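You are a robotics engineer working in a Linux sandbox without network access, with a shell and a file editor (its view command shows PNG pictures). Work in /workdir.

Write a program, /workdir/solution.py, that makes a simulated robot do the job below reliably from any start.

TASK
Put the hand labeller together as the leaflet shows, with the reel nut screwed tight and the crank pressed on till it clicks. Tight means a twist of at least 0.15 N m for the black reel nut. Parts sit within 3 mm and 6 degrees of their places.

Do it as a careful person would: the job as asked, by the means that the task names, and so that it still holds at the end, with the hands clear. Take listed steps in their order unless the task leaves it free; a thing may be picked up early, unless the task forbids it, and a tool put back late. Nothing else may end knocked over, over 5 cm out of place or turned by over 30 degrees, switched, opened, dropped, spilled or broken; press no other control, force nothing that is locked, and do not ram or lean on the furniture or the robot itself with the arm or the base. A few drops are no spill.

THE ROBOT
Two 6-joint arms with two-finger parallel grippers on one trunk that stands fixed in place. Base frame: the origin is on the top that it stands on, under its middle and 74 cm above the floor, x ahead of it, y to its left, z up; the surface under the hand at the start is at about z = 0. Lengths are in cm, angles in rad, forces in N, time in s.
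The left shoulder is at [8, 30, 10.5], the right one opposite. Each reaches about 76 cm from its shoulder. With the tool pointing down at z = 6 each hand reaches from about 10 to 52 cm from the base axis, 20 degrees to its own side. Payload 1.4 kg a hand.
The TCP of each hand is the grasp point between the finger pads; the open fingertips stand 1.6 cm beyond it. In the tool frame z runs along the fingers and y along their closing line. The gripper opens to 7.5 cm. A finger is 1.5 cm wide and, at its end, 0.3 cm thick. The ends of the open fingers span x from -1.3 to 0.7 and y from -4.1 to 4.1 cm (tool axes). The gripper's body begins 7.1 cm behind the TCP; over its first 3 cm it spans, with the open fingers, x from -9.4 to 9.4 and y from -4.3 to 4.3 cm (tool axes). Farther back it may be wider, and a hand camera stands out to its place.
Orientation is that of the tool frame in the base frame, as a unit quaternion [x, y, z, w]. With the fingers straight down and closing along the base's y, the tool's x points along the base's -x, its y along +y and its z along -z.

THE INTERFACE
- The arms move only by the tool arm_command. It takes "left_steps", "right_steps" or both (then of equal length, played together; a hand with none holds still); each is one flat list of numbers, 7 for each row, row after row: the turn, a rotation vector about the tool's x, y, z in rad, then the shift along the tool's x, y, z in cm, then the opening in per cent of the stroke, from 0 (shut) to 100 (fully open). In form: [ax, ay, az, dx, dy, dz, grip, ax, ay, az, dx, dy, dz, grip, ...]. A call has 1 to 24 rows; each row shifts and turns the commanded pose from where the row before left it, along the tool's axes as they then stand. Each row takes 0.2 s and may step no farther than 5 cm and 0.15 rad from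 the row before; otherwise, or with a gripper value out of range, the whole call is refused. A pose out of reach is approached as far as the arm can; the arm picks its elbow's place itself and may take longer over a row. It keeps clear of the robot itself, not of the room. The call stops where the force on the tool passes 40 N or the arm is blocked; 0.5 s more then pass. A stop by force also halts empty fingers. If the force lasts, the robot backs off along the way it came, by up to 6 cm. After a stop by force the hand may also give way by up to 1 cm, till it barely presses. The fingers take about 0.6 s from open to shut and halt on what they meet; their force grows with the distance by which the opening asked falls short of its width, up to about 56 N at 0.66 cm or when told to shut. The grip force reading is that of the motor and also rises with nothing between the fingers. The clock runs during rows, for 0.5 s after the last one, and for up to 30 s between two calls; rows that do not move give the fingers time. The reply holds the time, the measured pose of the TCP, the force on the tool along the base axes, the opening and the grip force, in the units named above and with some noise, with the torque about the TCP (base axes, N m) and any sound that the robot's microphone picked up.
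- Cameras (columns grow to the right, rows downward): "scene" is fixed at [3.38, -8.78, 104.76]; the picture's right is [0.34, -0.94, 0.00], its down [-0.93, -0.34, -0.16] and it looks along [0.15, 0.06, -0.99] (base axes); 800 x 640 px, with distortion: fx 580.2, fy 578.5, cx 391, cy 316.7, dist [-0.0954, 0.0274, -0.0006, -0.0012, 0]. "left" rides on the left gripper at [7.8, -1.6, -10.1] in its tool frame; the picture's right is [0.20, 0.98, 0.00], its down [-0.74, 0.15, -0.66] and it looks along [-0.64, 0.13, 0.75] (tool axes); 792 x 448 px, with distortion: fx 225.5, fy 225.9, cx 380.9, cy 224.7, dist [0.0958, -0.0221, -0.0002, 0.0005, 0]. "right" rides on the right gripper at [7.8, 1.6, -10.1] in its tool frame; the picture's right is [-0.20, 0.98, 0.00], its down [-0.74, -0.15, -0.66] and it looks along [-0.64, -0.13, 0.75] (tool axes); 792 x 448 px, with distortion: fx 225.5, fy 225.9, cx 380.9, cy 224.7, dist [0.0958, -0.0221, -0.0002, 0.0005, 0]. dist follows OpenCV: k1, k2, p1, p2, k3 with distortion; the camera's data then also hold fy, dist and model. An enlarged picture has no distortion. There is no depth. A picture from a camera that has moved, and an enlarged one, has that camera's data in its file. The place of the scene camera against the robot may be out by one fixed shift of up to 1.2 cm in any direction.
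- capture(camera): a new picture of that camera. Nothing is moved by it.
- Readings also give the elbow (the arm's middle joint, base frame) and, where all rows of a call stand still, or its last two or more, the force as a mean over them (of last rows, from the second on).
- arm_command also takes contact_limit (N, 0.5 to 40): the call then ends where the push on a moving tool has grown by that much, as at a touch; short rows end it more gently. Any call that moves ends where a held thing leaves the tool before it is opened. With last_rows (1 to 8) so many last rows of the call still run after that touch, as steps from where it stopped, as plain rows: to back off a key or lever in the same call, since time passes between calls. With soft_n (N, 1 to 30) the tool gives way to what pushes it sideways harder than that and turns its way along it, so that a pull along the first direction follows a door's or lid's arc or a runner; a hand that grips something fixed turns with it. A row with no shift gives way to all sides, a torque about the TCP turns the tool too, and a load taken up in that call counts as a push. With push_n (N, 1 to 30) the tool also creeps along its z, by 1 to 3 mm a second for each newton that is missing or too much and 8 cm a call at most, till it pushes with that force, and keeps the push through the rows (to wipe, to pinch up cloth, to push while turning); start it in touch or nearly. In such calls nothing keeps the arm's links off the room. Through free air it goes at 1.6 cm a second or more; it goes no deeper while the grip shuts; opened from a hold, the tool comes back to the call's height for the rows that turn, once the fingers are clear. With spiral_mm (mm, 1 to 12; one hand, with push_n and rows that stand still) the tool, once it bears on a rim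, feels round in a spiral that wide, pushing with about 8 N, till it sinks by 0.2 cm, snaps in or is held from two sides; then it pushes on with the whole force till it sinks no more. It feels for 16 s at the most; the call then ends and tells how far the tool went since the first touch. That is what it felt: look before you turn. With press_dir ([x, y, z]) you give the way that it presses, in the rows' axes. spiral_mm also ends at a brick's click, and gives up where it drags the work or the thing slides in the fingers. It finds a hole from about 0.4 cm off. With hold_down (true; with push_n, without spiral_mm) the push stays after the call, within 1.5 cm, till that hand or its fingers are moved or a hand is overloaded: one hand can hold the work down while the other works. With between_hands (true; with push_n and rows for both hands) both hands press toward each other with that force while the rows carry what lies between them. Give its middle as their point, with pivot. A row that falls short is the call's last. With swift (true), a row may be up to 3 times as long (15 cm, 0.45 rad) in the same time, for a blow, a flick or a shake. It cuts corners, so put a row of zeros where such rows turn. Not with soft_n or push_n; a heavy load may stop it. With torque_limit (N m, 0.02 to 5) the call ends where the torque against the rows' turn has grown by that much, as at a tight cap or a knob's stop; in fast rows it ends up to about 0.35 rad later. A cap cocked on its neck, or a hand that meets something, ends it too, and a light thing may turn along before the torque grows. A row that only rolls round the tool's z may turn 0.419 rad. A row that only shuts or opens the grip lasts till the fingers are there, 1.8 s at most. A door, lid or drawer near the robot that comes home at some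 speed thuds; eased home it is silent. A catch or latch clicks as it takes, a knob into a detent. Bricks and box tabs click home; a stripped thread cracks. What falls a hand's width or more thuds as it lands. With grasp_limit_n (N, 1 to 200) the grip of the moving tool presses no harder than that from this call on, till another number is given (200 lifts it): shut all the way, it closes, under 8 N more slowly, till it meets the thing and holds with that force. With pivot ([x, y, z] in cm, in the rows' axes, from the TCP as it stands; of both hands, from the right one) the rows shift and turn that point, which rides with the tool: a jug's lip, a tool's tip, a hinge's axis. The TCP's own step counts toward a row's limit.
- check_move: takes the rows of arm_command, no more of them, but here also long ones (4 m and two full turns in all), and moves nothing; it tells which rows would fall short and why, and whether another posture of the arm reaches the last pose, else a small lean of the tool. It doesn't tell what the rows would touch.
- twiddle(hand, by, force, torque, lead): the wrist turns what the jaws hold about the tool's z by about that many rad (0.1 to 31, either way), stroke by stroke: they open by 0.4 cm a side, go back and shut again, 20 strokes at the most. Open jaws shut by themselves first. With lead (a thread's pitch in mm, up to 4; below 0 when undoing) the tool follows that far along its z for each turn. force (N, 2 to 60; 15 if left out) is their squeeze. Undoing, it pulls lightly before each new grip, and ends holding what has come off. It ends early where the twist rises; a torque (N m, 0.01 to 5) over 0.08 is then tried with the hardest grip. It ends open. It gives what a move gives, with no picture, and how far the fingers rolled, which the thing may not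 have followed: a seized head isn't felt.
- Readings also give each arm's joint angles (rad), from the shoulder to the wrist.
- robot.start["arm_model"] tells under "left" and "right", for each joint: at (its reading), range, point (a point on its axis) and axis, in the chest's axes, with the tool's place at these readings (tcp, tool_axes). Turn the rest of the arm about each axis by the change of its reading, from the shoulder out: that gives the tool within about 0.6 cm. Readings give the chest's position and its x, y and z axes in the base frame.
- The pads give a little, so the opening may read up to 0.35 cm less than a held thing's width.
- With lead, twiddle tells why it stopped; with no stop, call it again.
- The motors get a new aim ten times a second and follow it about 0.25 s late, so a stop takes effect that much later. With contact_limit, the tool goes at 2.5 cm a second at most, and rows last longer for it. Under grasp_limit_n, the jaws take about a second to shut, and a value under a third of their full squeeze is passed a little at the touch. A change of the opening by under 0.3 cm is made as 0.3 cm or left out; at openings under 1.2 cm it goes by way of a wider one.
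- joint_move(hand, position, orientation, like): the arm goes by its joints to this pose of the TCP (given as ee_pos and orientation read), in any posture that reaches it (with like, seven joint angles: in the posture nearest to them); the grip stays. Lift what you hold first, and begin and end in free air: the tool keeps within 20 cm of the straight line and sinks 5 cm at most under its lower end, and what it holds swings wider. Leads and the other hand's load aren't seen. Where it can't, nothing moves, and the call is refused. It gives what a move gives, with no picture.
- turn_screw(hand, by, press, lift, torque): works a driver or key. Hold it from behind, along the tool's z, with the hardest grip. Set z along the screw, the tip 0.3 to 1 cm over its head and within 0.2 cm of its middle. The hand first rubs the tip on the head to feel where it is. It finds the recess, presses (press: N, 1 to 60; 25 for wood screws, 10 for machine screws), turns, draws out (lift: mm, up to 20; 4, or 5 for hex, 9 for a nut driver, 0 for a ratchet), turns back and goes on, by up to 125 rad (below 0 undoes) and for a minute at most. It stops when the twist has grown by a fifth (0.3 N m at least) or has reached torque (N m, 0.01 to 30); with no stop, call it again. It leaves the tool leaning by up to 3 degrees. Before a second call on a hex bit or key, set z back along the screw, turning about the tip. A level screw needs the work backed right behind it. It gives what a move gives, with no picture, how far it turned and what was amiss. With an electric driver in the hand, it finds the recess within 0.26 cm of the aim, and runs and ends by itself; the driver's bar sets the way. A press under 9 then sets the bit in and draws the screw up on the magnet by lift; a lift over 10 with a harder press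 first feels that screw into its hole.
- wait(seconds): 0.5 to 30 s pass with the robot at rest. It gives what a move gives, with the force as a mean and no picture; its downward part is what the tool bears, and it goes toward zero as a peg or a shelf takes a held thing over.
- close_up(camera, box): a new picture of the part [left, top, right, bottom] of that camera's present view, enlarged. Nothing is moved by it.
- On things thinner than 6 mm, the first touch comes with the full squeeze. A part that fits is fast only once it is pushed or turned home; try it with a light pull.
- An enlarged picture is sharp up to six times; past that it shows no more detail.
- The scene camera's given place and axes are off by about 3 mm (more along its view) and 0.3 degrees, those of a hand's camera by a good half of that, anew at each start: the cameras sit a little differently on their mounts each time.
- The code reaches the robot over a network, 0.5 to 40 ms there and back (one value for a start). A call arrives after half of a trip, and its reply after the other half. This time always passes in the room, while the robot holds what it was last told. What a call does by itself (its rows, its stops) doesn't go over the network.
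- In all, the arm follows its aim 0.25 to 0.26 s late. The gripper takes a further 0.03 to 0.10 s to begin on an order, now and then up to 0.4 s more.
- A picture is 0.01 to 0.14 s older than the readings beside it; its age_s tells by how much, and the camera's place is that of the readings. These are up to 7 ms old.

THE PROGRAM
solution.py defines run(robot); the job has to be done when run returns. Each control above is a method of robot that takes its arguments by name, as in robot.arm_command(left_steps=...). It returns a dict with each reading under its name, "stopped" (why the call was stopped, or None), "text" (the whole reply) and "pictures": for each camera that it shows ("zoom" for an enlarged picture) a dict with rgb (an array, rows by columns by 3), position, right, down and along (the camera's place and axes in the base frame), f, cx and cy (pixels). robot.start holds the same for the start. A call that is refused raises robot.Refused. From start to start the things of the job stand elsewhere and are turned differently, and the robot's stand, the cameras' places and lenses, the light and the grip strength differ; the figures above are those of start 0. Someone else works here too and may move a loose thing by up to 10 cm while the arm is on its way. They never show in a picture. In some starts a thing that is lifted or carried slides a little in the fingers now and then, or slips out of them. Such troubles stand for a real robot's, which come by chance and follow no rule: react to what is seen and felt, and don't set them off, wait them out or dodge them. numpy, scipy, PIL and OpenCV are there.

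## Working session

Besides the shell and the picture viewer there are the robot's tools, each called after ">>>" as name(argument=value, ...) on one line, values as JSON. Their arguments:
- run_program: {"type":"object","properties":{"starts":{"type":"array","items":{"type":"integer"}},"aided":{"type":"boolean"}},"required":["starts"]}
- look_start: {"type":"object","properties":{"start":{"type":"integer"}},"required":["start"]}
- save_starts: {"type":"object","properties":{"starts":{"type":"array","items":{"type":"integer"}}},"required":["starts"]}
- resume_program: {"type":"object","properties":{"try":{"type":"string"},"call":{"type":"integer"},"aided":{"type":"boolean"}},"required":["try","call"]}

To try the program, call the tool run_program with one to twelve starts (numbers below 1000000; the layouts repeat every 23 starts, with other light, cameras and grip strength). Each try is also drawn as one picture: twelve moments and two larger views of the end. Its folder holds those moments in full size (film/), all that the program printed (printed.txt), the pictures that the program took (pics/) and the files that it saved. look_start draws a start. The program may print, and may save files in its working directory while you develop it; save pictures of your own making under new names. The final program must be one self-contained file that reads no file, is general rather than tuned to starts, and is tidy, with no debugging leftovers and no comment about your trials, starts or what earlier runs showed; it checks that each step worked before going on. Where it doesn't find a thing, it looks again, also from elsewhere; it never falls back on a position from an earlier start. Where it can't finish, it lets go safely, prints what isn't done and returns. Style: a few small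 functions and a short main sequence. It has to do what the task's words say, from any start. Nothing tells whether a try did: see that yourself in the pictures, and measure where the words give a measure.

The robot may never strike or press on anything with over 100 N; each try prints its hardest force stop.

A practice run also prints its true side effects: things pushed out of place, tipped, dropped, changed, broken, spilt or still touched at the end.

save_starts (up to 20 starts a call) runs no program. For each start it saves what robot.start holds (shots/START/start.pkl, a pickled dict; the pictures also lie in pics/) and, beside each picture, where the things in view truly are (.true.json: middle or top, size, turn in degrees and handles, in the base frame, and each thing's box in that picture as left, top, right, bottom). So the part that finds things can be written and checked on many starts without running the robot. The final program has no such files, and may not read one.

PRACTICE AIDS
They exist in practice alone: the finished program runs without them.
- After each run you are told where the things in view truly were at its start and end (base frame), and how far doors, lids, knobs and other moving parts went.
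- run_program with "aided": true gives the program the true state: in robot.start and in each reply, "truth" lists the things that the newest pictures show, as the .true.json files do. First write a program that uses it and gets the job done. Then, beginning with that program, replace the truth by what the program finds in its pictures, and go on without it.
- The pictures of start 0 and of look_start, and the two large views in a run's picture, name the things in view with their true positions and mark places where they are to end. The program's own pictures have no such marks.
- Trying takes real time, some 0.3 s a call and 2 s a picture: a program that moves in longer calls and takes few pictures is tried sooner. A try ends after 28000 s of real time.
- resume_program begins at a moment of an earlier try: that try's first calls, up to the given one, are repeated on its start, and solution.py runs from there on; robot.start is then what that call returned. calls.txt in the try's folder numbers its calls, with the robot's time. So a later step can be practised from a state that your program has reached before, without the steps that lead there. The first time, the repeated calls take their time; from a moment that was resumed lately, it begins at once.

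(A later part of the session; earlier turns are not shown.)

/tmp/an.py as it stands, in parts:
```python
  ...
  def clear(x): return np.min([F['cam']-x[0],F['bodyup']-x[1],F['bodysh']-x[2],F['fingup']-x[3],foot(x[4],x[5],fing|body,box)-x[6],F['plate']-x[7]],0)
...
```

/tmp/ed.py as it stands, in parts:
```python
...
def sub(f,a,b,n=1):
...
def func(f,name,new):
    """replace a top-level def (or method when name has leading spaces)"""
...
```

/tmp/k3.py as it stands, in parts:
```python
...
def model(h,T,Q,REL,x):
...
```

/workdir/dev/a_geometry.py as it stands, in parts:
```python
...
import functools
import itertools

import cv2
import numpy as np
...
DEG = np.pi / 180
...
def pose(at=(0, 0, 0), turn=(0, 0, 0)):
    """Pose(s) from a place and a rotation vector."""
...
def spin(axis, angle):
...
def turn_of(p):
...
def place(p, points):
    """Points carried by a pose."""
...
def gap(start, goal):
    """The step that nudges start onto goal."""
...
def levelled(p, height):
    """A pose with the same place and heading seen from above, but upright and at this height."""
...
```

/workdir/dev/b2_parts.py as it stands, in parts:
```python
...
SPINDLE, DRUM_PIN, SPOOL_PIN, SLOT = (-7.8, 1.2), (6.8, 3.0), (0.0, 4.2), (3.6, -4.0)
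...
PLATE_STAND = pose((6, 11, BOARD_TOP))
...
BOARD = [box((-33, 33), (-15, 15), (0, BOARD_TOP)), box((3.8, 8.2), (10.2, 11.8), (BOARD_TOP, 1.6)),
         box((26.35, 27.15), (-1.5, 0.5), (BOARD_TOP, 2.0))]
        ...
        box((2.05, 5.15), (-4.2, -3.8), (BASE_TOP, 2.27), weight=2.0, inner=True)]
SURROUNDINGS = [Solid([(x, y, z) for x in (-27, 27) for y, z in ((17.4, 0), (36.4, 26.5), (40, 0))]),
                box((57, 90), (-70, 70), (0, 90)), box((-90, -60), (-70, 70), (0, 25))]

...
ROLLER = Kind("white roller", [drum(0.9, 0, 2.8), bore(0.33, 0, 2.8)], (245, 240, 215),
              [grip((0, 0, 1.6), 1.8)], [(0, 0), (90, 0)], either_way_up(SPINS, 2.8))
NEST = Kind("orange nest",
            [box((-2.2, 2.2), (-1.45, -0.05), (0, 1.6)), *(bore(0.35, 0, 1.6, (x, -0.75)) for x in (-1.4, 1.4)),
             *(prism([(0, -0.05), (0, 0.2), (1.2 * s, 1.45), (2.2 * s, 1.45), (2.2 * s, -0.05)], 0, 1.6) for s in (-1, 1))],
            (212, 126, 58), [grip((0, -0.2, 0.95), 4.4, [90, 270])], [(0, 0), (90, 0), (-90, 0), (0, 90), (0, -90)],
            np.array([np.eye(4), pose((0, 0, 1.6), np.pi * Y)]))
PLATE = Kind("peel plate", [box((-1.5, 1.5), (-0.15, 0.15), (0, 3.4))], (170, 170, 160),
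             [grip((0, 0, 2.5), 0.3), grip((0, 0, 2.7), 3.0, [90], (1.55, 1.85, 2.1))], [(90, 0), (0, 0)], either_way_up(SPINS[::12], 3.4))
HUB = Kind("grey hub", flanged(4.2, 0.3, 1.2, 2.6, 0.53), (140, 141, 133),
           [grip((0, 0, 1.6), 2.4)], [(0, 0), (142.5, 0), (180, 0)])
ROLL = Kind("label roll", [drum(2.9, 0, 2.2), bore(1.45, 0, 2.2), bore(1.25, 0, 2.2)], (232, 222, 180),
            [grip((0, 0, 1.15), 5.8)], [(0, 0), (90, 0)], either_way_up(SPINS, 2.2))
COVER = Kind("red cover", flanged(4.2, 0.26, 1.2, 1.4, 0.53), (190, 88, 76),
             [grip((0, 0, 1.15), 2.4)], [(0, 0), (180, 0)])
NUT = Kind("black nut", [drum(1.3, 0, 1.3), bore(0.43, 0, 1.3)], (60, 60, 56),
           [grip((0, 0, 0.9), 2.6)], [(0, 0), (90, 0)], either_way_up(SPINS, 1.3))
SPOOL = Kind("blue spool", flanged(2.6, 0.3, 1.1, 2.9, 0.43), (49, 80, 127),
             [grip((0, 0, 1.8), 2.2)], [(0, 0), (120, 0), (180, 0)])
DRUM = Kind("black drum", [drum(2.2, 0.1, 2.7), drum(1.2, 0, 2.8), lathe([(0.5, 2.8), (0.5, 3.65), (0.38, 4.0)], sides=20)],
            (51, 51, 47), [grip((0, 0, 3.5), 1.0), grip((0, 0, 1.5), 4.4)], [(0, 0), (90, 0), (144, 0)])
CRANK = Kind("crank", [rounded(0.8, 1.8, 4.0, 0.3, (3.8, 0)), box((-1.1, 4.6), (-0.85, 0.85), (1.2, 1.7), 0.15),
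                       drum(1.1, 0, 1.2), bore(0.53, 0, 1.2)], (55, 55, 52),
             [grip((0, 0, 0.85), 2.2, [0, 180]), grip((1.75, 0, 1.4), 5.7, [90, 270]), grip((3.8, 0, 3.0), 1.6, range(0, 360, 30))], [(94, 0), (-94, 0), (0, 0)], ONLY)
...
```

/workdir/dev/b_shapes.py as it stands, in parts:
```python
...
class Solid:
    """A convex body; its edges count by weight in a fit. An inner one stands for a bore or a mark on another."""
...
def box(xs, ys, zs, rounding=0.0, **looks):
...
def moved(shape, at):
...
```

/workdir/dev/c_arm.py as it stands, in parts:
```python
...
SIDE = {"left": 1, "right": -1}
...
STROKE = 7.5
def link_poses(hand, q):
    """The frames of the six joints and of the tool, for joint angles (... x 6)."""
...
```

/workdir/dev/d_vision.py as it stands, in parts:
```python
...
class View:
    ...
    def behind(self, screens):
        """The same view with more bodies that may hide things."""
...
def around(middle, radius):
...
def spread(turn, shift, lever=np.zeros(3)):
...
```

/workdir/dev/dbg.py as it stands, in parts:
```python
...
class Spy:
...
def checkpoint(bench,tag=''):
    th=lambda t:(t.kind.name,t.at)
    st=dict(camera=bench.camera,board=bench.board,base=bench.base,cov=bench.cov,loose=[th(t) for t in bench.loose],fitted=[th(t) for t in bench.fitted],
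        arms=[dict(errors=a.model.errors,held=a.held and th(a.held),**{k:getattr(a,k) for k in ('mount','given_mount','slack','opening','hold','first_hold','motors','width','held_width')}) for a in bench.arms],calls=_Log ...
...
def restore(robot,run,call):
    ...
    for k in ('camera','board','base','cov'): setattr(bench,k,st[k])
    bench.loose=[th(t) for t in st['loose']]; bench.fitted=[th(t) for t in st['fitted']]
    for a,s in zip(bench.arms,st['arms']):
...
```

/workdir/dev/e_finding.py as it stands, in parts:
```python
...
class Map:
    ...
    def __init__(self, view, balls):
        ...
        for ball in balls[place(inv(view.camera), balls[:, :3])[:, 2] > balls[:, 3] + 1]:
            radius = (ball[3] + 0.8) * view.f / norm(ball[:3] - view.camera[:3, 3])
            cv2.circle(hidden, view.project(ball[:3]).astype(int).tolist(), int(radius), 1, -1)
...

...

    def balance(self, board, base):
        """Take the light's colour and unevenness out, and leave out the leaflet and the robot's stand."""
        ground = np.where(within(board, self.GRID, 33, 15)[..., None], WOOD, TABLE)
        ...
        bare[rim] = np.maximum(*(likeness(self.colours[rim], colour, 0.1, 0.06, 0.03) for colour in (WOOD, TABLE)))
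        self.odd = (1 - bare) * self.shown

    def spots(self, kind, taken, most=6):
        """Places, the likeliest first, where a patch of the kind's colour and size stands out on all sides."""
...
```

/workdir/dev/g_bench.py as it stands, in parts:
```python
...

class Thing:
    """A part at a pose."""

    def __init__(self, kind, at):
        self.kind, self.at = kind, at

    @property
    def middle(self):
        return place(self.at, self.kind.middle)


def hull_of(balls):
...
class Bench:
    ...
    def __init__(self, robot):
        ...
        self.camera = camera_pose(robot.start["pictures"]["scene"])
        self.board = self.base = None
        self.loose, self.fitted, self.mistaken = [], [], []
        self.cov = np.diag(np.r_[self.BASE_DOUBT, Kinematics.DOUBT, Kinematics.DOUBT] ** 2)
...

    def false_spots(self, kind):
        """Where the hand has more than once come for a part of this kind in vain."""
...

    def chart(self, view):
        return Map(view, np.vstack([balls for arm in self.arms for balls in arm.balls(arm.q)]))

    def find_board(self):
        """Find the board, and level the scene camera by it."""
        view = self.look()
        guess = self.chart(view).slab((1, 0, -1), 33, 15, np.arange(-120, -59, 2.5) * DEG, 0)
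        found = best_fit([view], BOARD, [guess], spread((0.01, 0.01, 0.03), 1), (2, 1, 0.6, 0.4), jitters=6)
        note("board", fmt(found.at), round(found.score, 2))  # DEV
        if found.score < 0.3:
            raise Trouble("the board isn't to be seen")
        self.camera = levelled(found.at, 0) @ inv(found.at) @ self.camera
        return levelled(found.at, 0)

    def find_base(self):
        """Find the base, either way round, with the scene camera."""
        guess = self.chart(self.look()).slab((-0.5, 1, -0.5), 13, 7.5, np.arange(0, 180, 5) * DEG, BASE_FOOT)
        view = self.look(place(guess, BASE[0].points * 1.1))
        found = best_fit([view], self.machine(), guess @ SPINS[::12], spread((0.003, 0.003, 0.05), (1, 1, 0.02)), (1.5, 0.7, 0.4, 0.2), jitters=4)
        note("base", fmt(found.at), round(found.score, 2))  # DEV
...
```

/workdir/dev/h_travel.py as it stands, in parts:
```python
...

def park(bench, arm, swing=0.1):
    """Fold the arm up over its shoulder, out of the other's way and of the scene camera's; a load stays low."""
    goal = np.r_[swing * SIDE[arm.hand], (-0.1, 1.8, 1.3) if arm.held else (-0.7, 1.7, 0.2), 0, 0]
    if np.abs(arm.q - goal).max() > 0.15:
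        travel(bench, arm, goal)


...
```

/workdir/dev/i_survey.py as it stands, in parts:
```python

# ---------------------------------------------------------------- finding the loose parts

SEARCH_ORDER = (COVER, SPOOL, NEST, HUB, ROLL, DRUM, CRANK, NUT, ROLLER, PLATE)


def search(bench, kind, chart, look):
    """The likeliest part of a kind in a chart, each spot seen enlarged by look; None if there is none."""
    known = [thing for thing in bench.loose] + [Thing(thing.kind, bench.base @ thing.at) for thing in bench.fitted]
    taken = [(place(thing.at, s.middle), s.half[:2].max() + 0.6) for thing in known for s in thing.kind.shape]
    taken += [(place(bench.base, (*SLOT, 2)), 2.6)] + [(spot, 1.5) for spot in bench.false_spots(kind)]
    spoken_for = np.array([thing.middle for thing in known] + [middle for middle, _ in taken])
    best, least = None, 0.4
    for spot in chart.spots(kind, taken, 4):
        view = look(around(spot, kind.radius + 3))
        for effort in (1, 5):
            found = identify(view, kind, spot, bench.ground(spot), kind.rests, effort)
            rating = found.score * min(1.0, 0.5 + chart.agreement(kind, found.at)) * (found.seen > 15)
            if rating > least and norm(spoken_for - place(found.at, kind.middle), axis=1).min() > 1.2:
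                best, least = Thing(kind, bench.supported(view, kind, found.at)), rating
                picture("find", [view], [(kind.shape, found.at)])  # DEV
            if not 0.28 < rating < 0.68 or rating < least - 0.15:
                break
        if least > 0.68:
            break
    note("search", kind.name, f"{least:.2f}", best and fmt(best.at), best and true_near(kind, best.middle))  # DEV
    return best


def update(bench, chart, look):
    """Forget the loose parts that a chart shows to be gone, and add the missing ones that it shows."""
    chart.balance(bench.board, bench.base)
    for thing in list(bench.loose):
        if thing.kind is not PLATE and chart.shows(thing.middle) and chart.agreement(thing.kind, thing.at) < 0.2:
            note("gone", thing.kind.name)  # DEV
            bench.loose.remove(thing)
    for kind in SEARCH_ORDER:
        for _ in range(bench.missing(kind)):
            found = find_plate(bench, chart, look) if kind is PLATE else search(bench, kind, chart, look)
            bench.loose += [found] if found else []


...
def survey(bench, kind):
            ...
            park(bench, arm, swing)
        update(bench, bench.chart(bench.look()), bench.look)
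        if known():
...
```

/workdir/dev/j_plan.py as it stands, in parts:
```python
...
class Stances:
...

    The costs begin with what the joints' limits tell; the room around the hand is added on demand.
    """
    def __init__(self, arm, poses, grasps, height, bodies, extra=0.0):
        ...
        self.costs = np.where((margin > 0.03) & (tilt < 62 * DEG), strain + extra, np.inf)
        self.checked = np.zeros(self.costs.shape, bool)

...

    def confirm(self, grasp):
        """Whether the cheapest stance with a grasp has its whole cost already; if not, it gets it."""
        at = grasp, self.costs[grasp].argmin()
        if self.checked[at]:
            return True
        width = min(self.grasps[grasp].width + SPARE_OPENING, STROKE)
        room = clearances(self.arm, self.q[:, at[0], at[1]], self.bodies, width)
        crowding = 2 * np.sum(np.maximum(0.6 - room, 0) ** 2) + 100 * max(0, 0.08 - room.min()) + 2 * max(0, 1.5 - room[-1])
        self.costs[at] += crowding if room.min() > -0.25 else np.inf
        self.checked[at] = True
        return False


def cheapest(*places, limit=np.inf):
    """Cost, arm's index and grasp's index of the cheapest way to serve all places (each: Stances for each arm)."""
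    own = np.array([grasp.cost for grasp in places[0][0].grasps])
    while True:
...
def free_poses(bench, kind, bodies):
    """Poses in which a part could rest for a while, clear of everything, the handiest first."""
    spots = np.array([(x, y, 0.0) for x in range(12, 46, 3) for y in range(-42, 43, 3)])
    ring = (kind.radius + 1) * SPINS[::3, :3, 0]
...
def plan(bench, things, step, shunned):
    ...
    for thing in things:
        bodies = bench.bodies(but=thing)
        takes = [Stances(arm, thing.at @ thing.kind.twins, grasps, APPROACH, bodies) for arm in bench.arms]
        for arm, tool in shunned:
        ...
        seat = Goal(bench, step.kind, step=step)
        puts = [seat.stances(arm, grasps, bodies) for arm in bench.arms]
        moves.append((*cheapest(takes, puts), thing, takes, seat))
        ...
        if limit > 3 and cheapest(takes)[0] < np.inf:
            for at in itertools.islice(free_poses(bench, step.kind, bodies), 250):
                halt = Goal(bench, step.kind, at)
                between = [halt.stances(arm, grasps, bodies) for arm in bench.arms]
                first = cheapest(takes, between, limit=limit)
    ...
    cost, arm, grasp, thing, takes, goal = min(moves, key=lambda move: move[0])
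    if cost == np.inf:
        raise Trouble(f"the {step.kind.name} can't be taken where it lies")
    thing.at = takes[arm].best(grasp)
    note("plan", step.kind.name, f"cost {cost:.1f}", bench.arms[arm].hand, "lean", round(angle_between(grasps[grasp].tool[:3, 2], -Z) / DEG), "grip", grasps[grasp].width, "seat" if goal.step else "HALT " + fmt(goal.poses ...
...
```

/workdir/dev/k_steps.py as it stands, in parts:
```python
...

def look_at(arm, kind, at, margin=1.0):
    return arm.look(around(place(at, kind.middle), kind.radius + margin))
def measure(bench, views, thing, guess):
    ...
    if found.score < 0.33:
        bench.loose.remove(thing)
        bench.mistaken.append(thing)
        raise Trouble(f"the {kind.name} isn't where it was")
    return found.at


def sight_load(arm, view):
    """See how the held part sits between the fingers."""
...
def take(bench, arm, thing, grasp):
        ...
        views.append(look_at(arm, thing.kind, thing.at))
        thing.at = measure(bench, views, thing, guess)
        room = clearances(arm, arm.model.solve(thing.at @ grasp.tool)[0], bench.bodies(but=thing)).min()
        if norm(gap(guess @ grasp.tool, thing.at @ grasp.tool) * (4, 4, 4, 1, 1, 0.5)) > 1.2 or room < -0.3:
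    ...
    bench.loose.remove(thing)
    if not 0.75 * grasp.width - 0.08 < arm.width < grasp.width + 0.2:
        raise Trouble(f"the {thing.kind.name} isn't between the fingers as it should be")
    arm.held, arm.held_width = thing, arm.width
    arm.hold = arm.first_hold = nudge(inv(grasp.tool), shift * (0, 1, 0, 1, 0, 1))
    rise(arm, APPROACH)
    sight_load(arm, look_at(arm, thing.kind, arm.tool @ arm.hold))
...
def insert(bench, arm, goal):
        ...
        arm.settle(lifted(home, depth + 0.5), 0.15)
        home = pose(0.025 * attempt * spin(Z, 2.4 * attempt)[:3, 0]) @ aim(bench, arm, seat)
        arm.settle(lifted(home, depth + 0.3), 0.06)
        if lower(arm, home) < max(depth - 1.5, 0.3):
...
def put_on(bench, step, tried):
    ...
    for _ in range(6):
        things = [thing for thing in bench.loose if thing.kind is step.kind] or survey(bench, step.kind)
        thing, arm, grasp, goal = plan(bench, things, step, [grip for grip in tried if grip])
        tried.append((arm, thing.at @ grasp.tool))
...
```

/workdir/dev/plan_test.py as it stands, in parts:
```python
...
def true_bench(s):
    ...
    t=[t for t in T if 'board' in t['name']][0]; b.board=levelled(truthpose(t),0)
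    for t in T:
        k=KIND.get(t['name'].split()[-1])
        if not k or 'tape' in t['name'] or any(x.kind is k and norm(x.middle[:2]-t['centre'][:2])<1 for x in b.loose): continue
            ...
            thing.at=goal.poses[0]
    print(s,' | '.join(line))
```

```bash
cd /workdir && cat > /tmp/e1.py <<'E'
exec(open('/workdir/dev/ed.py').read())
sub('a_geometry.py','import itertools\n','import itertools\nimport re\n')
sub('b2_parts.py','''SURROUNDINGS = [Solid([(x, y, z) for x in (-27, 27) for y, z in ((17.4, 0), (36.4, 26.5), (40, 0))]),
                box((57, 90), (-70, 70), (0, 90)), box((-90, -60), (-70, 70), (0, 25))]''',
'''LEAFLET = [Solid([(x, y, z) for x in (-21, 21) for y, z in ((-9.8, 0.15), (5.4, 26.5), (5.7, 26.35), (-9.5, 0))]),
           Solid([(x, y, z) for x in (-20, 20) for y, z in ((-9, 0), (5.7, 25.5), (9.7, 0))], weight=0)]
SURROUNDINGS = [box((57, 90), (-70, 70), (0, 90)), box((-90, -60), (-70, 70), (0, 25))]''')
# map mask
sub('e_finding.py','radius = (ball[3] + 0.8) * view.f','radius = ball[3] * view.f')
func('g_bench.py','    chart','''
    def chart(self, view):
        return Map(view, np.vstack([balls + (0, 0, 0, margin) for arm in self.arms
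                                    for balls, margin in zip(arm.balls(arm.q), (-0.6, 0.3, 0.5))]))
''')
func('g_bench.py','    find_board','''
    def find_board(self):
        """Find the board and the leaflet behind it, and level the scene camera by the board."""
        view = self.look()
        guess = self.chart(view).slab((1, 0, -1), 33, 15, np.arange(-120, -59, 2.5) * DEG, 0)
        found = best_fit([view], BOARD, [guess], spread((0.01, 0.01, 0.03), 1), (2, 1, 0.6, 0.4), jitters=6)
        note("board", fmt(found.at), round(found.score, 2))  # DEV
        if found.score < 0.3:
            raise Trouble("the board isn't to be seen")
        guesses = found.at @ pose([(x, 27.3, 0) for x in (-4, 0, 4)])
        leaflet = best_fit([view], LEAFLET, guesses, spread((0.003, 0.003, 0.03), (0.5, 2, 0.05)), (2, 1, 0.6, 0.4), jitters=4)
        note("leaflet", fmt(inv(found.at) @ leaflet.at), round(leaflet.score, 2))  # DEV
        self.furniture = BOARD + SURROUNDINGS + moved(LEAFLET, inv(found.at) @ leaflet.at)
        self.camera = levelled(found.at, 0) @ inv(found.at) @ self.camera
        return levelled(found.at, 0)
''')
sub('g_bench.py','self.board = self.base = None\n','self.board = self.furniture = self.base = None\n')
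func('g_bench.py','    bodies','''
    def bodies(self, arm=None, but=None, parked=False):
        """All that an arm must keep clear of, with the other arm where it is or where it parks."""
        bodies = [(self.ROOM, np.eye(4))] + [(thing.kind.shape, thing.at) for thing in self.loose if thing is not but]
        if self.board is not None:
            bodies += [(self.furniture, self.board), (self.machine(but), self.base)]
        if arm:
            other = self.other(arm)
            bulk = other.balls(other.parking() if parked else other.q)
            bodies.append(([hull_of(balls + (0, 0, 0, 1.2 * parked)) for balls in bulk], np.eye(4)))
        return bodies
''')
# arm: rows, reaches, parking
func('f_arm.py','    drive','''
    def parking(self, swing=0.1):
        """Joint angles with the arm folded up over its shoulder; a load stays low."""
        return np.r_[swing * SIDE[self.hand], (-0.1, 1.8, 1.3) if self.held else (-0.7, 1.7, 0.2), 0, 0]

    def steps(self, motors, longest=(0.149, 4.9)):
        """The rows that take the motors from where they are through these angles."""
        tools = link_poses(self.hand, np.vstack([self.motors, motors]))[-1]
        steps = inv(tools[:-1]) @ tools[1:]
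        rows = np.hstack([turn_of(steps), steps[:, :3, 3]])
        rows /= np.maximum((norm(rows.reshape(-1, 2, 3), axis=2) / longest).max(1), 1)[:, None]
        rows = np.column_stack([rows, np.full(len(rows), 100 * self.opening / STROKE)])
        return {self.hand + "_steps": rows.round(5).ravel().tolist()}

    def may_take(self, q):
        """Whether the robot would let the arm go through these joint angles, close to its body as they are."""
        motors = self.model.motors(q, 0)
        motors = np.vstack([np.linspace(self.motors, motors[0], 13)[1:-1], motors])
        short = re.search(r"short: row ([\\d, ]+)", self.robot.check_move(**self.steps(motors, np.inf))["text"])
        return not short or int(short[1].split(",")[-1]) <= len(motors) - len(q)

    def drive(self, motors, **options):
        """One call that takes the motors from where they are through these angles, a row for each."""
        swings = np.vstack([self.motors, motors])[:, 0]
        reply = self.take(self.robot.arm_command(**self.steps(motors), **options))
        swings[1:] += self.motors[0] - swings[-1]
        self.slack = slack_along(swings if np.ptp(swings) > 2 * DEG else swings[[0, -1]], self.slack, 0.15 * DEG)[-1]
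        if self.held and self.width < 0.6 * self.held_width:
            name, self.held = self.held.kind.name, None
            raise Trouble(f"the {name} slipped out of the fingers")
        return reply["stopped"]
''')
func('h_travel.py','park','''
def park(bench, arm, swing=0.1):
    """Take the arm out of the other's way and of the scene camera's."""
    if np.abs(arm.q - arm.parking(swing)).max() > 0.15:
        travel(bench, arm, arm.parking(swing))
''')
func('j_plan.py','    confirm','''
    def confirm(self, grasp):
        """Whether the cheapest stance with a grasp has its whole cost already; if not, it gets it."""
        at = grasp, self.costs[grasp].argmin()
        if self.checked[at]:
            return True
        q, width = self.q[::-1, at[0], at[1]], min(self.grasps[grasp].width + SPARE_OPENING, STROKE)
        room = clearances(self.arm, q, self.bodies, width)
        room, own = room[:-1], room[-1]
        self.costs[at] += 2 * np.sum(np.maximum(0.6 - room, 0) ** 2) + 100 * max(0, 0.08 - room.min()) + 2 * max(0, 1.5 - own)
        near_robot = min(own, *room[1:len(Bench.ROOM)]) < 2.9
        if room.min() < -0.25 or own < -2.2 or near_robot and not self.arm.may_take(q):
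            self.costs[at] = np.inf
        self.checked[at] = True
        return False
''')
sub('j_plan.py','''        bodies = bench.bodies(but=thing)
        takes = [Stances(arm, thing.at @ thing.kind.twins, grasps, APPROACH, bodies) for arm in bench.arms]''',
'''        rooms = {arm: bench.bodies(arm, thing, parked=True) for arm in bench.arms}
        takes = [Stances(arm, thing.at @ thing.kind.twins, grasps, APPROACH, bodies) for arm, bodies in rooms.items()]''')
sub('j_plan.py','puts = [seat.stances(arm, grasps, bodies) for arm in bench.arms]','puts = [seat.stances(arm, grasps, bodies) for arm, bodies in rooms.items()]')
sub('j_plan.py','free_poses(bench, step.kind, bodies), 250)','free_poses(bench, step.kind, bench.bodies(but=thing)), 250)')
sub('j_plan.py','between = [halt.stances(arm, grasps, bodies) for arm in bench.arms]','between = [halt.stances(arm, grasps, bodies) for arm, bodies in rooms.items()]')
sub('k_steps.py','bench.bodies(but=thing)).min()','bench.bodies(but=thing))[:-1].min()')
sub('k_steps.py','''        home = pose(0.025 * attempt * spin(Z, 2.4 * attempt)[:3, 0]) @ aim(bench, arm, seat)
''','''        short = -0.13 * home[:3, 2] * (1, 1, 0)  # a leaning hand slides forward as it presses
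        home = pose(short + 0.015 * attempt * spin(Z, 2.4 * attempt)[:3, 0]) @ aim(bench, arm, seat)
''')
sub('dbg.py',"st=dict(camera=bench.camera,","st=dict(furniture=[(s.points,s.weight) for s in bench.furniture],camera=bench.camera,")
sub('dbg.py',"    bench.loose=[th(t)","    bench.furniture=[Solid(*s) for s in st['furniture']] if 'furniture' in st else BOARD+SURROUNDINGS+moved(LEAFLET,pose((0,27.3,0)))\n    robot.check_move=lambda **k:{'text':''}\n    bench.loose=[th(t)")
sub('plan_test.py',"    for t in T:\n","    l=[t for t in T if 'leaflet' in t['name']][0]; b.furniture=BOARD+SURROUNDINGS+moved(LEAFLET,inv(b.board)@pose((*l['centre'][:2],0),(0,0,l['yaw']*DEG)))\n    b.asked=[]; R.check_move=lambda **k:b.asked.append(1) or {'text':''}\n    for t in T:\n")
sub('plan_test.py',"print(s,' | '.join(line))","print(s,len(b.asked),' | '.join(line))")
E
python3 /tmp/e1.py && python3 dev/plan_test.py 0 1 2 3 4 5 6 7 8 9 10 11
```

```text
0 96 roller 1.1r 10/10 | roller 6.5l 20/20 | nest 2.4l 10/10 | plate 1.7r 20/20 | hub 1.1l 10/10 | roll 1.1l 10/10 | cover 1.0l 0/0 | nut 1.7l 0/0 | spool 1.3r 10/10 | drum 1.9r 0/0 | crank 8.1r 59/35 10s
1 95 roller 1.0r 0/0 | roller 1.0r 10/10 | nest 4.8l 38/38 | plate 1.6r 0/0 | hub 1.4l 10/10 | roll 1.3l 10/10 | cover 1.3l 10/10 | nut 9.1l 20/20 HALT[15. -6.] 8s | nut 1.7r 0/0 | spool 1.1r 10/10 | drum 1.8r 0/0 | crank 7.8r 59/35
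2 100 roller 1.1r 10/10 | roller 1.2r 10/10 | nest 7.6r 0/0 HALT[ 12. -12.] 2s | nest 1.4r 0/0 | plate 1.9r 20/20 | hub 1.1l 10/10 | roll 1.8r 20/20 | cover 1.1l 10/10 | nut 2.9l 0/0 | spool 1.3r 10/10 | drum 2.4r 20/20 | crank 7.6r 52/42
3 55 roller 1.1r 10/10 | roller 1.0l 10/10 | nest 2.6r 10/10 | plate 1.9r 20/20 | hub 1.1l 10/10 | roll 1.4l 10/10 | cover 1.3l 10/10 | nut 1.5l 0/0 | spool 1.2r 10/10 | drum 2.3r 10/10 | crank 16.7r 94/0 HALT[ 29. -22.] 11s | crank 6.5r 59/35
4 77 roller 0.9r 0/0 | roller 1.0r 0/0 | nest 6.8r 10/10 | plate 1.6r 0/0 | hub 1.5l 20/20 | roll 1.4l 10/10 | cover 1.4l 10/10 | nut 8.9r 20/20 HALT[15.  0.] 6s | nut 1.7r 0/0 | spool 1.1r 10/10 | drum 2.1r 0/0 | crank 7.8r 59/35
5 11 roller 1.3l 10/10 | roller 1.1l 0/0 | nest 6.5r 20/20 | plate 2.2l 20/20 | hub 1.1l 10/10 | roll 1.1l 10/10 | cover 1.2l 0/0 | nut 1.8l 0/0 | spool 1.5r 20/20 | drum 2.4r 20/20 | crank 7.6r 59/35
6 7 roller 1.0l 0/0 | roller 1.0l 0/0 | nest 1.8r 0/0 | plate 2.2l 20/20 | hub 1.1l 10/10 | roll 1.1l 10/10 | cover 1.1l 0/0 | nut 1.4l 0/0 | spool 1.5r 20/20 | drum 2.3r 20/20 | crank 7.6r 52/42
7 15 roller 1.0l 0/0 | roller 1.1l 10/10 | nest 1.4r 0/0 | plate 1.7l 20/20 | hub 1.1l 10/10 | roll 1.0l 0/0 | cover 1.0l 0/0 | nut 1.6l 0/0 | spool 1.4r 20/20 | drum 2.3r 20/20 | crank 7.5r 52/42
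8 12 roller 0.9r 0/0 | roller 0.9r 0/0 | nest 2.3r 10/10 | plate 1.6r 0/0 | hub 1.4l 20/20 | roll 2.1r 20/20 | cover 1.6l 20/20 | nut 3.4l 0/0 | spool 1.2r 10/10 | drum 2.4r 20/20 | crank 7.6r 52/42
9 822 roller 0.9l 0/0 | roller 12.0l 82/8 HALT[20. -8.] 44s | roller 4.3r 59/31 | nest 3.0l 20/20 | plate 1.4l 10/10 | hub 1.1l 10/10 | roll 1.2l 10/10 | cover 1.0l 0/0 | nut 1.1l 0/0 | spool 1.8r 20/20 | drum 2.4l 20/20 | crank 1.9r 10/10
10 128 roller 1.0r 0/0 | roller 1.0r 0/0 | nest 7.5r 0/0 HALT[12. -9.] 2s | nest 1.4r 0/0 | plate 1.6r 0/0 | hub 1.4l 20/20 | roll 1.5l 10/10 | cover 1.4l 10/10 | nut 2.0r 0/0 | spool 1.1r 10/10 | drum 2.3r 0/0 | crank 17.6r 110/16 HALT[27.  9.] 11s | crank 7.5l 59/35
11 7 roller 1.1l 10/10 | roller 1.2r 10/10 | nest 5.8r 20/20 | plate 2.0r 20/20 | hub 1.2l 10/10 | roll 1.1l 10/10 | cover 1.1l 10/10 | nut 3.5r 0/0 | spool 1.4r 20/20 | drum 2.9r 30/30 | crank 8.0r 45/49 10s
```

```bash
cd /workdir && cat > /tmp/e2.py <<'E'
exec(open('/workdir/dev/ed.py').read())
func('j_plan.py','    confirm','''
    def confirm(self, grasp):
        """Whether the cheapest stance with a grasp has its whole cost already; if not, its next check is made."""
        at = grasp, self.costs[grasp].argmin()
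        q, width = self.q[::-1, at[0], at[1]], min(self.grasps[grasp].width + SPARE_OPENING, STROKE)
        if self.unchecked[at] == 0:
            return True
        if self.unchecked[at] == 1:
            self.costs[at] += 0 if self.arm.may_take(q) else np.inf
            self.unchecked[at] = 0
            return False
        *room, own = clearances(self.arm, q, self.bodies, width)
        crowding = 2 * np.sum(np.maximum(0.6 - np.array(room), 0) ** 2) + 100 * max(0, 0.08 - min(room)) + 2 * max(0, 1.5 - own)
        self.costs[at] += crowding if min(room) > -0.25 and own > -2.2 else np.inf
        self.unchecked[at] = min(own + 1.4, *room[1:len(Bench.ROOM)]) < 2.9
        return False
''')
sub('j_plan.py','self.checked = np.zeros(self.costs.shape, bool)','self.unchecked = np.full(self.costs.shape, 2)')
sub('j_plan.py','''    The costs begin with what the joints' limits tell; the room around the hand is added on demand.''','''    The costs begin with what the joints' limits tell. Two checks follow on demand: the room around the hand,
    and, near the robot's body, the robot's own word.''')
sub('j_plan.py','for x in range(12, 46, 3) for y in range(-42, 43, 3)])','for x in range(12, 46, 3) for y in range(-42, 43, 3) if x > 20 or abs(y) < 16])')

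func('g_bench.py','Thing','''
class Thing:
    """A part at a pose; a doubtful one has to be seen from near by before it is taken."""

    def __init__(self, kind, at, doubtful=False):
        self.kind, self.at, self.doubtful = kind, at, doubtful

    @property
    def middle(self):
        return place(self.at, self.kind.middle)
''')
func('g_bench.py','    false_spots','''
    def known(self, kind):
        return [thing for thing in self.loose if thing.kind is kind]

    def failures(self, kind, point):
        """How often a part of this kind has turned out not to be at a point."""
        return sum(thing.kind is kind and norm(thing.middle - point) < 1.5 for thing in self.mistaken)

    def strike_off(self, thing):
        self.loose.remove(thing)
        self.mistaken.append(thing)
''')
s=open('/workdir/dev/k_steps.py').read()
a=s.index('def look_at'); b=s.index('def sight_load')
meas=s[a:b]; open('/workdir/dev/k_steps.py','w').write(s[:a]+s[b:])
open('/workdir/dev/i_survey.py','w').write('''

# ---------------------------------------------------------------- finding the loose parts

SEARCH_ORDER = (COVER, SPOOL, NEST, HUB, ROLL, DRUM, CRANK, NUT, ROLLER, PLATE)


def search(bench, kind, chart, look, thorough=False):
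    """The likeliest part of a kind in a chart, each spot seen enlarged by look; None if there is none."""
    known = bench.loose + [Thing(thing.kind, bench.base @ thing.at) for thing in bench.fitted]
    taken = [(place(thing.at, s.middle), s.half[:2].max() + 0.6) for thing in known for s in thing.kind.shape]
    taken += [(place(bench.base, (*SLOT, 2)), 2.6)]
    taken = [(middle, radius / (1 + thorough)) for middle, radius in taken]
    taken += [(thing.middle, 1.5) for thing in bench.mistaken if thing.kind is kind and bench.failures(kind, thing.middle) > 1]
    spoken_for = np.array([thing.middle for thing in known] + [middle for middle, _ in taken])
    best, least = None, 0.25 if thorough else 0.38
    for spot in chart.spots(kind, taken, 4):
        view = look(around(spot, kind.radius + 3))
        for rests, effort in ((kind.rests, 1), (kind.tumbles, 1) if thorough else (kind.rests, 5)):
            found = identify(view, kind, spot, bench.ground(spot), rests, effort)
            rating = found.score * min(1.0, 0.5 + chart.agreement(kind, found.at)) * (found.seen > 15)
            middle = place(found.at, kind.middle)
            if rating > least and norm(spoken_for - middle, axis=1).min() > 1.2:
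                doubtful = rating < 0.55 or look != bench.look or bench.failures(kind, middle) > 0
                best, least = Thing(kind, bench.supported(view, kind, found.at), doubtful), rating
                picture("find", [view], [(kind.shape, found.at)])  # DEV
            if not 0.2 < rating < 0.68 or rating < least - 0.15:
                break
        if least > 0.68:
            break
    note("search", kind.name, f"{least:.2f}", best and fmt(best.at), best and true_near(kind, best.middle))  # DEV
    return best


def plate_in_holder(bench):
    """The peel plate, if it stands in its holder."""
    stand = bench.board @ PLATE_STAND
    view = bench.look(around(place(stand, PLATE.middle), 4)).behind([(BOARD[1:], bench.board, 0.1)])
    found = best_fit([view], PLATE.shape, [stand], spread(0.03, (0.4, 0.4, 0.15)), (0.6, 0.3, 0.15, 0.1), jitters=12)
    note("plate", round(found.score, 2), fmt(inv(stand) @ found.at), true_near(PLATE, place(found.at, PLATE.middle)))  # DEV
    picture("plate", [view], [(PLATE.shape, found.at)])  # DEV
    if found.score > 0.3 and not bench.failures(PLATE, place(found.at, PLATE.middle)):
        return Thing(PLATE, found.at)
    return None


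def update(bench):
    """Forget the loose parts that the scene camera shows to be gone, and add the missing ones that it shows."""
    chart = bench.chart(bench.look()).balanced(bench.board, bench.base)
    for thing in list(bench.loose):
        if thing.kind is not PLATE and chart.shows(thing.middle) and chart.agreement(thing.kind, thing.at) < 0.2:
            note("gone", thing.kind.name)  # DEV
            bench.loose.remove(thing)
    for kind in SEARCH_ORDER:
        for _ in range(bench.missing(kind)):
            found = kind is PLATE and plate_in_holder(bench) or search(bench, kind, chart, bench.look)
            bench.loose += [found] if found else []


def look_at(arm, kind, at, margin=1.0):
    return arm.look(around(place(at, kind.middle), kind.radius + margin))


def measure(bench, views, thing, guess):
    """Set a loose part's pose by the hand's views of it: flat on the surface under it unless they clearly show otherwise."""
    hiding = [(bench.machine(), bench.base, 0.2), (BOARD[1:], bench.board, 0.1)]
    hiding += [(other.kind.shape, other.at, 0.3) for other in bench.loose if other is not thing]
    views, kind = [view.behind(hiding) for view in views], thing.kind
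    flat = laid_flat(kind, guess, bench.ground(place(guess, kind.middle)))
    plain = track(views, kind, flat, spread((0.012, 0.012, 0.1), (0.4, 0.4, 0.1)))
    free = track(views, kind, guess, spread(0.12, 0.4, guess[:3, :3] @ kind.middle))
    found = likelier(plain, free)
    note("measure", kind.name, f"flat {plain.score:.2f} free {free.score:.2f} seen {found.seen:.0f}", found.at[:3, 3].round(2), "free-flat", gap(plain.at, free.at).round(2), true_near(kind, place(found.at, kind.middle)))  # DEV
    picture("measure", views[-1:], [(kind.shape, found.at)])  # DEV
    if found.score > 0.33:
        thing.at = found.at
    return found.score > 0.33


def views_from(bench, point, count, points=None):
    """Take the nearer hand to so many places from which it sees a point; gives the arm and its view at each."""
    arm = bench.arms[int(point[1] < 0)]
    park(bench, bench.other(arm))
    arm.opening = STROKE
    for q in viewpoints(bench, arm, point, count):
        travel(bench, arm, q)
        yield arm, arm.look(points)


def inspect(bench, thing):
    """Look at a doubtful part from near by and from two sides, and put its pose right or strike it off."""
    kind, spot = thing.kind, place(thing.at, thing.kind.shape[0].middle)
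    views = [view for _, view in views_from(bench, spot, 2, around(spot, kind.radius + 2))]
    thing.doubtful = False
    if views:
        found = identify(views[0], kind, spot, bench.ground(spot), kind.rests + kind.tumbles, 1)
        note("inspect", kind.name, round(found.score, 2), fmt(found.at))  # DEV
        picture("inspect", views[:1], [(kind.shape, found.at)])  # DEV
        if not any(measure(bench, views, thing, guess) for guess in (bench.supported(views[0], kind, found.at), thing.at)):
            bench.strike_off(thing)
            bench.mistaken.append(thing)


def searches(bench, kind):
    """Look for a part from one place after the other, and then all over again more thoroughly; pauses after each."""
    yield
    for thorough in (False, True):
        for swings in ((0.1, 0.1), (-0.6, 0.6), (0.6, -0.15)):
            for arm, swing in zip(bench.arms, swings):
                park(bench, arm, swing)
            update(bench)
            if thorough and not bench.known(kind):
                yield search(bench, kind, bench.chart(bench.look()).balanced(bench.board, bench.base), bench.look, True)
            yield
        for x, y in itertools.product((20, 40), (-36, -12, 12, 36)):
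            for arm, view in views_from(bench, np.array([x, y, 6.0]), 1):
                yield search(bench, kind, bench.chart(view).balanced(bench.board, bench.base), arm.look, thorough)


def locate(bench, kind):
    """The loose parts of a kind, with no doubt left; one is looked for if none is known."""
    for found in searches(bench, kind):
        bench.loose += [found] if found else []
        for thing in bench.known(kind):
            if thing.doubtful:
                inspect(bench, thing)
        if bench.known(kind):
            return bench.known(kind)
    bench.mistaken.clear()
    raise Trouble(f"the {kind.name} isn't to be found")
''')
sub('e_finding.py','''    def balance(self, board, base):
        """Take the light's colour and unevenness out, and leave out the leaflet and the robot's stand."""''','''    def balanced(self, board, base):
        """The map with the light's colour and unevenness taken out, and without the leaflet and the robot's stand."""''')
sub('e_finding.py','        self.odd = (1 - bare) * self.shown\n','        self.odd = (1 - bare) * self.shown\n        return self\n')
sub('m_main.py','update(bench, bench.chart(bench.look()), bench.look)','update(bench)')
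sub('k_steps.py','''        thing.at = measure(bench, views, thing, guess)
''','''        if not measure(bench, views, thing, guess):
            bench.strike_off(thing)
            raise Trouble(f"the {thing.kind.name} isn't where it was")
''')
sub('k_steps.py','''    bench.loose.remove(thing)
    if not 0.75 * grasp.width - 0.08 < arm.width < grasp.width + 0.2:
        raise Trouble(f"the {thing.kind.name} isn't between the fingers as it should be")
''','''    if not 0.75 * grasp.width - 0.08 < arm.width < grasp.width + 0.2:
        bench.strike_off(thing)
        raise Trouble(f"the {thing.kind.name} isn't between the fingers as it should be")
    bench.loose.remove(thing)
''')
sub('k_steps.py','''        things = [thing for thing in bench.loose if thing.kind is step.kind] or survey(bench, step.kind)
        thing, arm, grasp, goal = plan(bench, things, step, [grip for grip in tried if grip])''','''        thing, arm, grasp, goal = plan(bench, locate(bench, step.kind), step, [grip for grip in tried if grip])''')
sub('j_plan.py','''    if cost == np.inf:
        raise Trouble(f"the {step.kind.name} can't be taken''','''    if cost == np.inf:
        thing.doubtful = True
        raise Trouble(f"the {step.kind.name} can't be taken''')
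sub('dbg.py',"th=lambda t:(t.kind.name,t.at)","th=lambda t:(t.kind.name,t.at)")
E
python3 /tmp/e2.py && python3 dev/plan_test.py 0 9 | cut -c1-200; python3 dev/build.py dev
```

```text
0 4 roller 1.1r 10/10 | roller 6.5l 20/20 | nest 2.4l 10/10 | plate 1.7r 20/20 | hub 1.1l 10/10 | roll 1.1l 10/10 | cover 1.0l 0/0 | nut 1.7l 0/0 | spool 1.3r 10/10 | drum 1.9r 0/0 | crank 8.1r 59/35 
9 56 roller 0.9l 0/0 | roller 12.0l 82/8 HALT[20. -8.] 44s | roller 4.3r 59/31 | nest 3.0l 20/20 | plate 1.4l 10/10 | hub 1.1l 10/10 | roll 1.2l 10/10 | cover 1.0l 0/0 | nut 1.1l 0/0 | spool 1.8r 20/2
1850 lines
```

>>> run_program(starts=[0,5,9,4], aided=true)

```text
start 0: the program ran to its end; ended at 1414 s after 731 calls; force stops 0; side effects: none; picture: runs/025_start0/film.png
truly, at the start (base frame, cm): labeller base middle [28.6, 4.4, 4.3], turned -89.0 degrees; grey reel hub middle [28.6, 34.9, 2.1], turned 35.0 degrees; ampoule label roll middle [39.4, 22.7, 1.9], turned -20.0 degrees; red reel cover middle [11.9, 13.0, 1.1], turned 162.0 degrees; white guide roller middle [14.0, 31.3, 1.4], turned 13.0 degrees; white guide roller middle [16.1, -5.1, 2.2], turned 174.0 degrees; steel peel plate middle [41.7, -1.5, 2.5], turned -89.0 degrees; blue take-up spool middle [38.6, -21.1, 2.3], turned -54.0 degrees; black drive drum middle [39.3, -14.0, 2.8], turned -89.0 degrees; orange ampoule nest middle [9.0, -11.6, 0.8], turned 116.0 degrees; black reel nut middle [39.3, 3.4, 1.5], turned -45.0 degrees; crank middle [29.4, -30.2, 1.1], turned 23.0 degrees; labeller work board middle [30.6, 4.4, 1.0], turned -89.0 degrees; labeller leaflet middle [57.5, 3.0, 13.3], turned -90.0 degrees
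truly, at the end (base frame, cm): labeller base middle [28.7, 4.4, 4.3], turned -89.0 degrees; grey reel hub middle [29.8, 12.2, 3.6], turned -16.0 degrees; ampoule label roll middle [29.8, 12.3, 3.7], turned -50.0 degrees; red reel cover middle [29.8, 12.2, 5.6], turned -170.0 degrees; white guide roller middle [23.5, 7.9, 3.7], turned 160.0 degrees; white guide roller middle [26.9, 3.9, 3.7], turned 145.0 degrees; steel peel plate middle [24.7, 0.8, 4.0], turned -89.0 degrees; blue take-up spool middle [32.8, 4.4, 3.8], turned -27.0 degrees; black drive drum middle [31.7, -2.4, 4.3], turned 77.0 degrees; orange ampoule nest middle [24.7, -4.8, 3.1], turned -89.0 degrees; black reel nut middle [29.8, 12.2, 6.9], turned -139.0 degrees; crank middle [31.7, -4.2, 7.1], turned -91.0 degrees
Trouble: the crank isn't to be found

start 5: the program ran to its end; ended at 924 s after 650 calls; force stops 0; side effects: none; picture: runs/025_start5/film.png
truly, at the start (base frame, cm): labeller base middle [33.0, 8.0, 4.3], turned -90.0 degrees; grey reel hub middle [44.9, 38.4, 2.1], turned -105.0 degrees; ampoule label roll middle [34.5, 26.5, 1.9], turned -90.0 degrees; red reel cover middle [21.8, 30.5, 1.5], turned 27.0 degrees; white guide roller middle [28.4, 41.9, 1.4], turned 164.0 degrees; white guide roller middle [8.2, -10.8, 1.4], turned -139.0 degrees; steel peel plate middle [46.0, 2.0, 2.5], turned -90.0 degrees; blue take-up spool middle [36.7, -24.1, 2.3], turned 116.0 degrees; black drive drum middle [46.0, -9.0, 2.8], turned 158.0 degrees; orange ampoule nest middle [27.3, -20.7, 1.6], turned 108.0 degrees; black reel nut middle [46.8, 16.0, 1.5], turned -28.0 degrees; crank middle [51.0, -19.7, 1.5], turned 46.0 degrees; labeller work board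 middle [35.0, 8.0, 1.0], turned -90.0 degrees; labeller leaflet middle [61.6, 8.5, 13.3], turned -89.0 degrees
truly, at the end (base frame, cm): labeller base middle [33.0, 8.0, 4.3], turned -90.0 degrees; grey reel hub middle [34.2, 15.8, 3.6], turned -152.0 degrees; ampoule label roll middle [34.3, 15.8, 3.7], turned -117.0 degrees; red reel cover middle [34.2, 15.8, 5.6], turned -48.0 degrees; white guide roller middle [31.2, 7.6, 3.7], turned 100.0 degrees; white guide roller middle [27.8, 11.6, 3.7], turned 145.0 degrees; steel peel plate middle [29.0, 4.4, 4.0], turned -90.0 degrees; blue take-up spool middle [37.2, 8.0, 3.8], turned 149.0 degrees; black drive drum middle [36.0, 1.2, 4.3], turned -127.0 degrees; orange ampoule nest middle [28.9, -1.2, 3.1], turned -90.0 degrees; black reel nut middle [34.2, 15.8, 6.9], turned -69.0 degrees; crank middle [36.0, -0.5, 7.1], turned -92.0 degrees
Trouble: there is no clear way for the arm

start 9: the program ran to its end; ended at 2956 s after 1530 calls; force stops 0; side effects: none; picture: runs/025_start9/film.png
truly, at the start (base frame, cm): labeller base middle [28.0, 13.0, 4.3], turned -90.0 degrees; grey reel hub middle [40.9, 39.8, 2.1], turned -90.0 degrees; ampoule label roll middle [42.0, 13.5, 1.9], turned 173.0 degrees; red reel cover middle [5.1, 15.7, 0.7], turned -158.0 degrees; white guide roller middle [8.5, 5.8, 1.4], turned -96.0 degrees; white guide roller middle [13.5, 6.0, 0.9], turned 90.0 degrees; steel peel plate middle [41.0, 7.0, 2.5], turned -90.0 degrees; blue take-up spool middle [31.9, -19.2, 2.3], turned 15.0 degrees; black drive drum middle [36.6, -4.0, 2.8], turned 2.0 degrees; orange ampoule nest middle [15.6, -17.7, 1.6], turned 135.0 degrees; black reel nut middle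 [35.6, 29.6, 1.5], turned -135.0 degrees; crank middle [29.5, -11.8, 2.8], turned -90.0 degrees; labeller work board middle [30.0, 13.0, 1.0], turned -90.0 degrees; labeller leaflet middle [57.3, 11.6, 13.3], turned -91.0 degrees
truly, at the end (base frame, cm): labeller base middle [28.0, 13.0, 4.3], turned -90.0 degrees; grey reel hub middle [29.2, 20.8, 3.6], turned -113.0 degrees; ampoule label roll middle [29.2, 20.8, 3.7], turned -161.0 degrees; red reel cover middle [29.2, 20.8, 5.6], turned 121.0 degrees; white guide roller middle [26.2, 12.6, 3.7], turned -37.0 degrees; white guide roller middle [22.8, 16.6, 3.7], turned -48.0 degrees; steel peel plate middle [24.0, 9.4, 4.0], turned -90.0 degrees; blue take-up spool middle [32.2, 13.0, 3.8], turned 43.0 degrees; black drive drum middle [31.0, 6.2, 4.3], turned 2.0 degrees; orange ampoule nest middle [23.9, 3.8, 3.1], turned -91.0 degrees; black reel nut middle [29.2, 20.8, 6.9], turned 140.0 degrees; crank middle [31.0, 4.5, 7.1], turned -90.0 degrees
Trouble: the peel plate isn't where it was
Trouble: the peel plate isn't where it was
Trouble: the peel plate isn't where it was
Trouble: the peel plate isn't between the fingers as it should be
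Trouble: the peel plate isn't to be found

start 4: the program ran to its end; ended at 3081 s after 1753 calls; force stops 0; side effects: none; picture: runs/025_start4/film.png
truly, at the start (base frame, cm): labeller base middle [32.9, -9.6, 4.3], turned -90.0 degrees; grey reel hub middle [50.3, 19.9, 2.1], turned 106.0 degrees; ampoule label roll middle [34.5, 8.9, 1.9], turned -90.0 degrees; red reel cover middle [24.3, 20.6, 1.5], turned 41.0 degrees; white guide roller middle [13.6, -7.4, 1.4], turned 14.0 degrees; white guide roller middle [29.8, -37.8, 2.2], turned 102.0 degrees; steel peel plate middle [45.9, -15.7, 2.5], turned -90.0 degrees; blue take-up spool middle [44.2, -39.6, 2.3], turned 92.0 degrees; black drive drum middle [48.2, -25.1, 2.8], turned -172.0 degrees; orange ampoule nest middle [20.7, -33.8, 1.6], turned 126.0 degrees; black reel nut middle [49.4, -7.3, 1.5], turned 51.0 degrees; crank middle [30.6, -27.0, 1.8], turned -106.0 degrees; labeller work board middle [34.9, -9.6, 1.0], turned -90.0 degrees; labeller leaflet middle [62.5, -12.0, 13.3], turned -90.0 degrees; red tape gun middle [24.9, 63.5, 2.9], turned 0.0 degrees
truly, at the end (base frame, cm): labeller base middle [32.9, -9.6, 4.3], turned -90.0 degrees; grey reel hub middle [34.1, -1.7, 3.6], turned 73.0 degrees; ampoule label roll middle [34.0, -1.7, 3.7], turned -121.0 degrees; red reel cover middle [34.1, -1.8, 5.6], turned 10.0 degrees; white guide roller middle [31.1, -10.0, 3.7], turned -33.0 degrees; white guide roller middle [27.7, -5.9, 3.7], turned 168.0 degrees; steel peel plate middle [28.8, -13.1, 4.0], turned 90.0 degrees; blue take-up spool middle [37.1, -9.6, 3.8], turned 134.0 degrees; black drive drum middle [35.9, -16.4, 4.3], turned -58.0 degrees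; orange ampoule nest middle [28.8, -18.7, 3.1], turned -90.0 degrees; black reel nut middle [34.1, -1.8, 6.9], turned -47.0 degrees; crank middle [35.8, -18.1, 7.1], turned -92.0 degrees
Trouble: the arm doesn't get there
Trouble: the peel plate doesn't sit on its place
Trouble: the peel plate isn't where it was
Trouble: the peel plate isn't to be found
Trouble: the peel plate isn't where it was
Trouble: the peel plate isn't to be found
Trouble: the black nut doesn't go on
```

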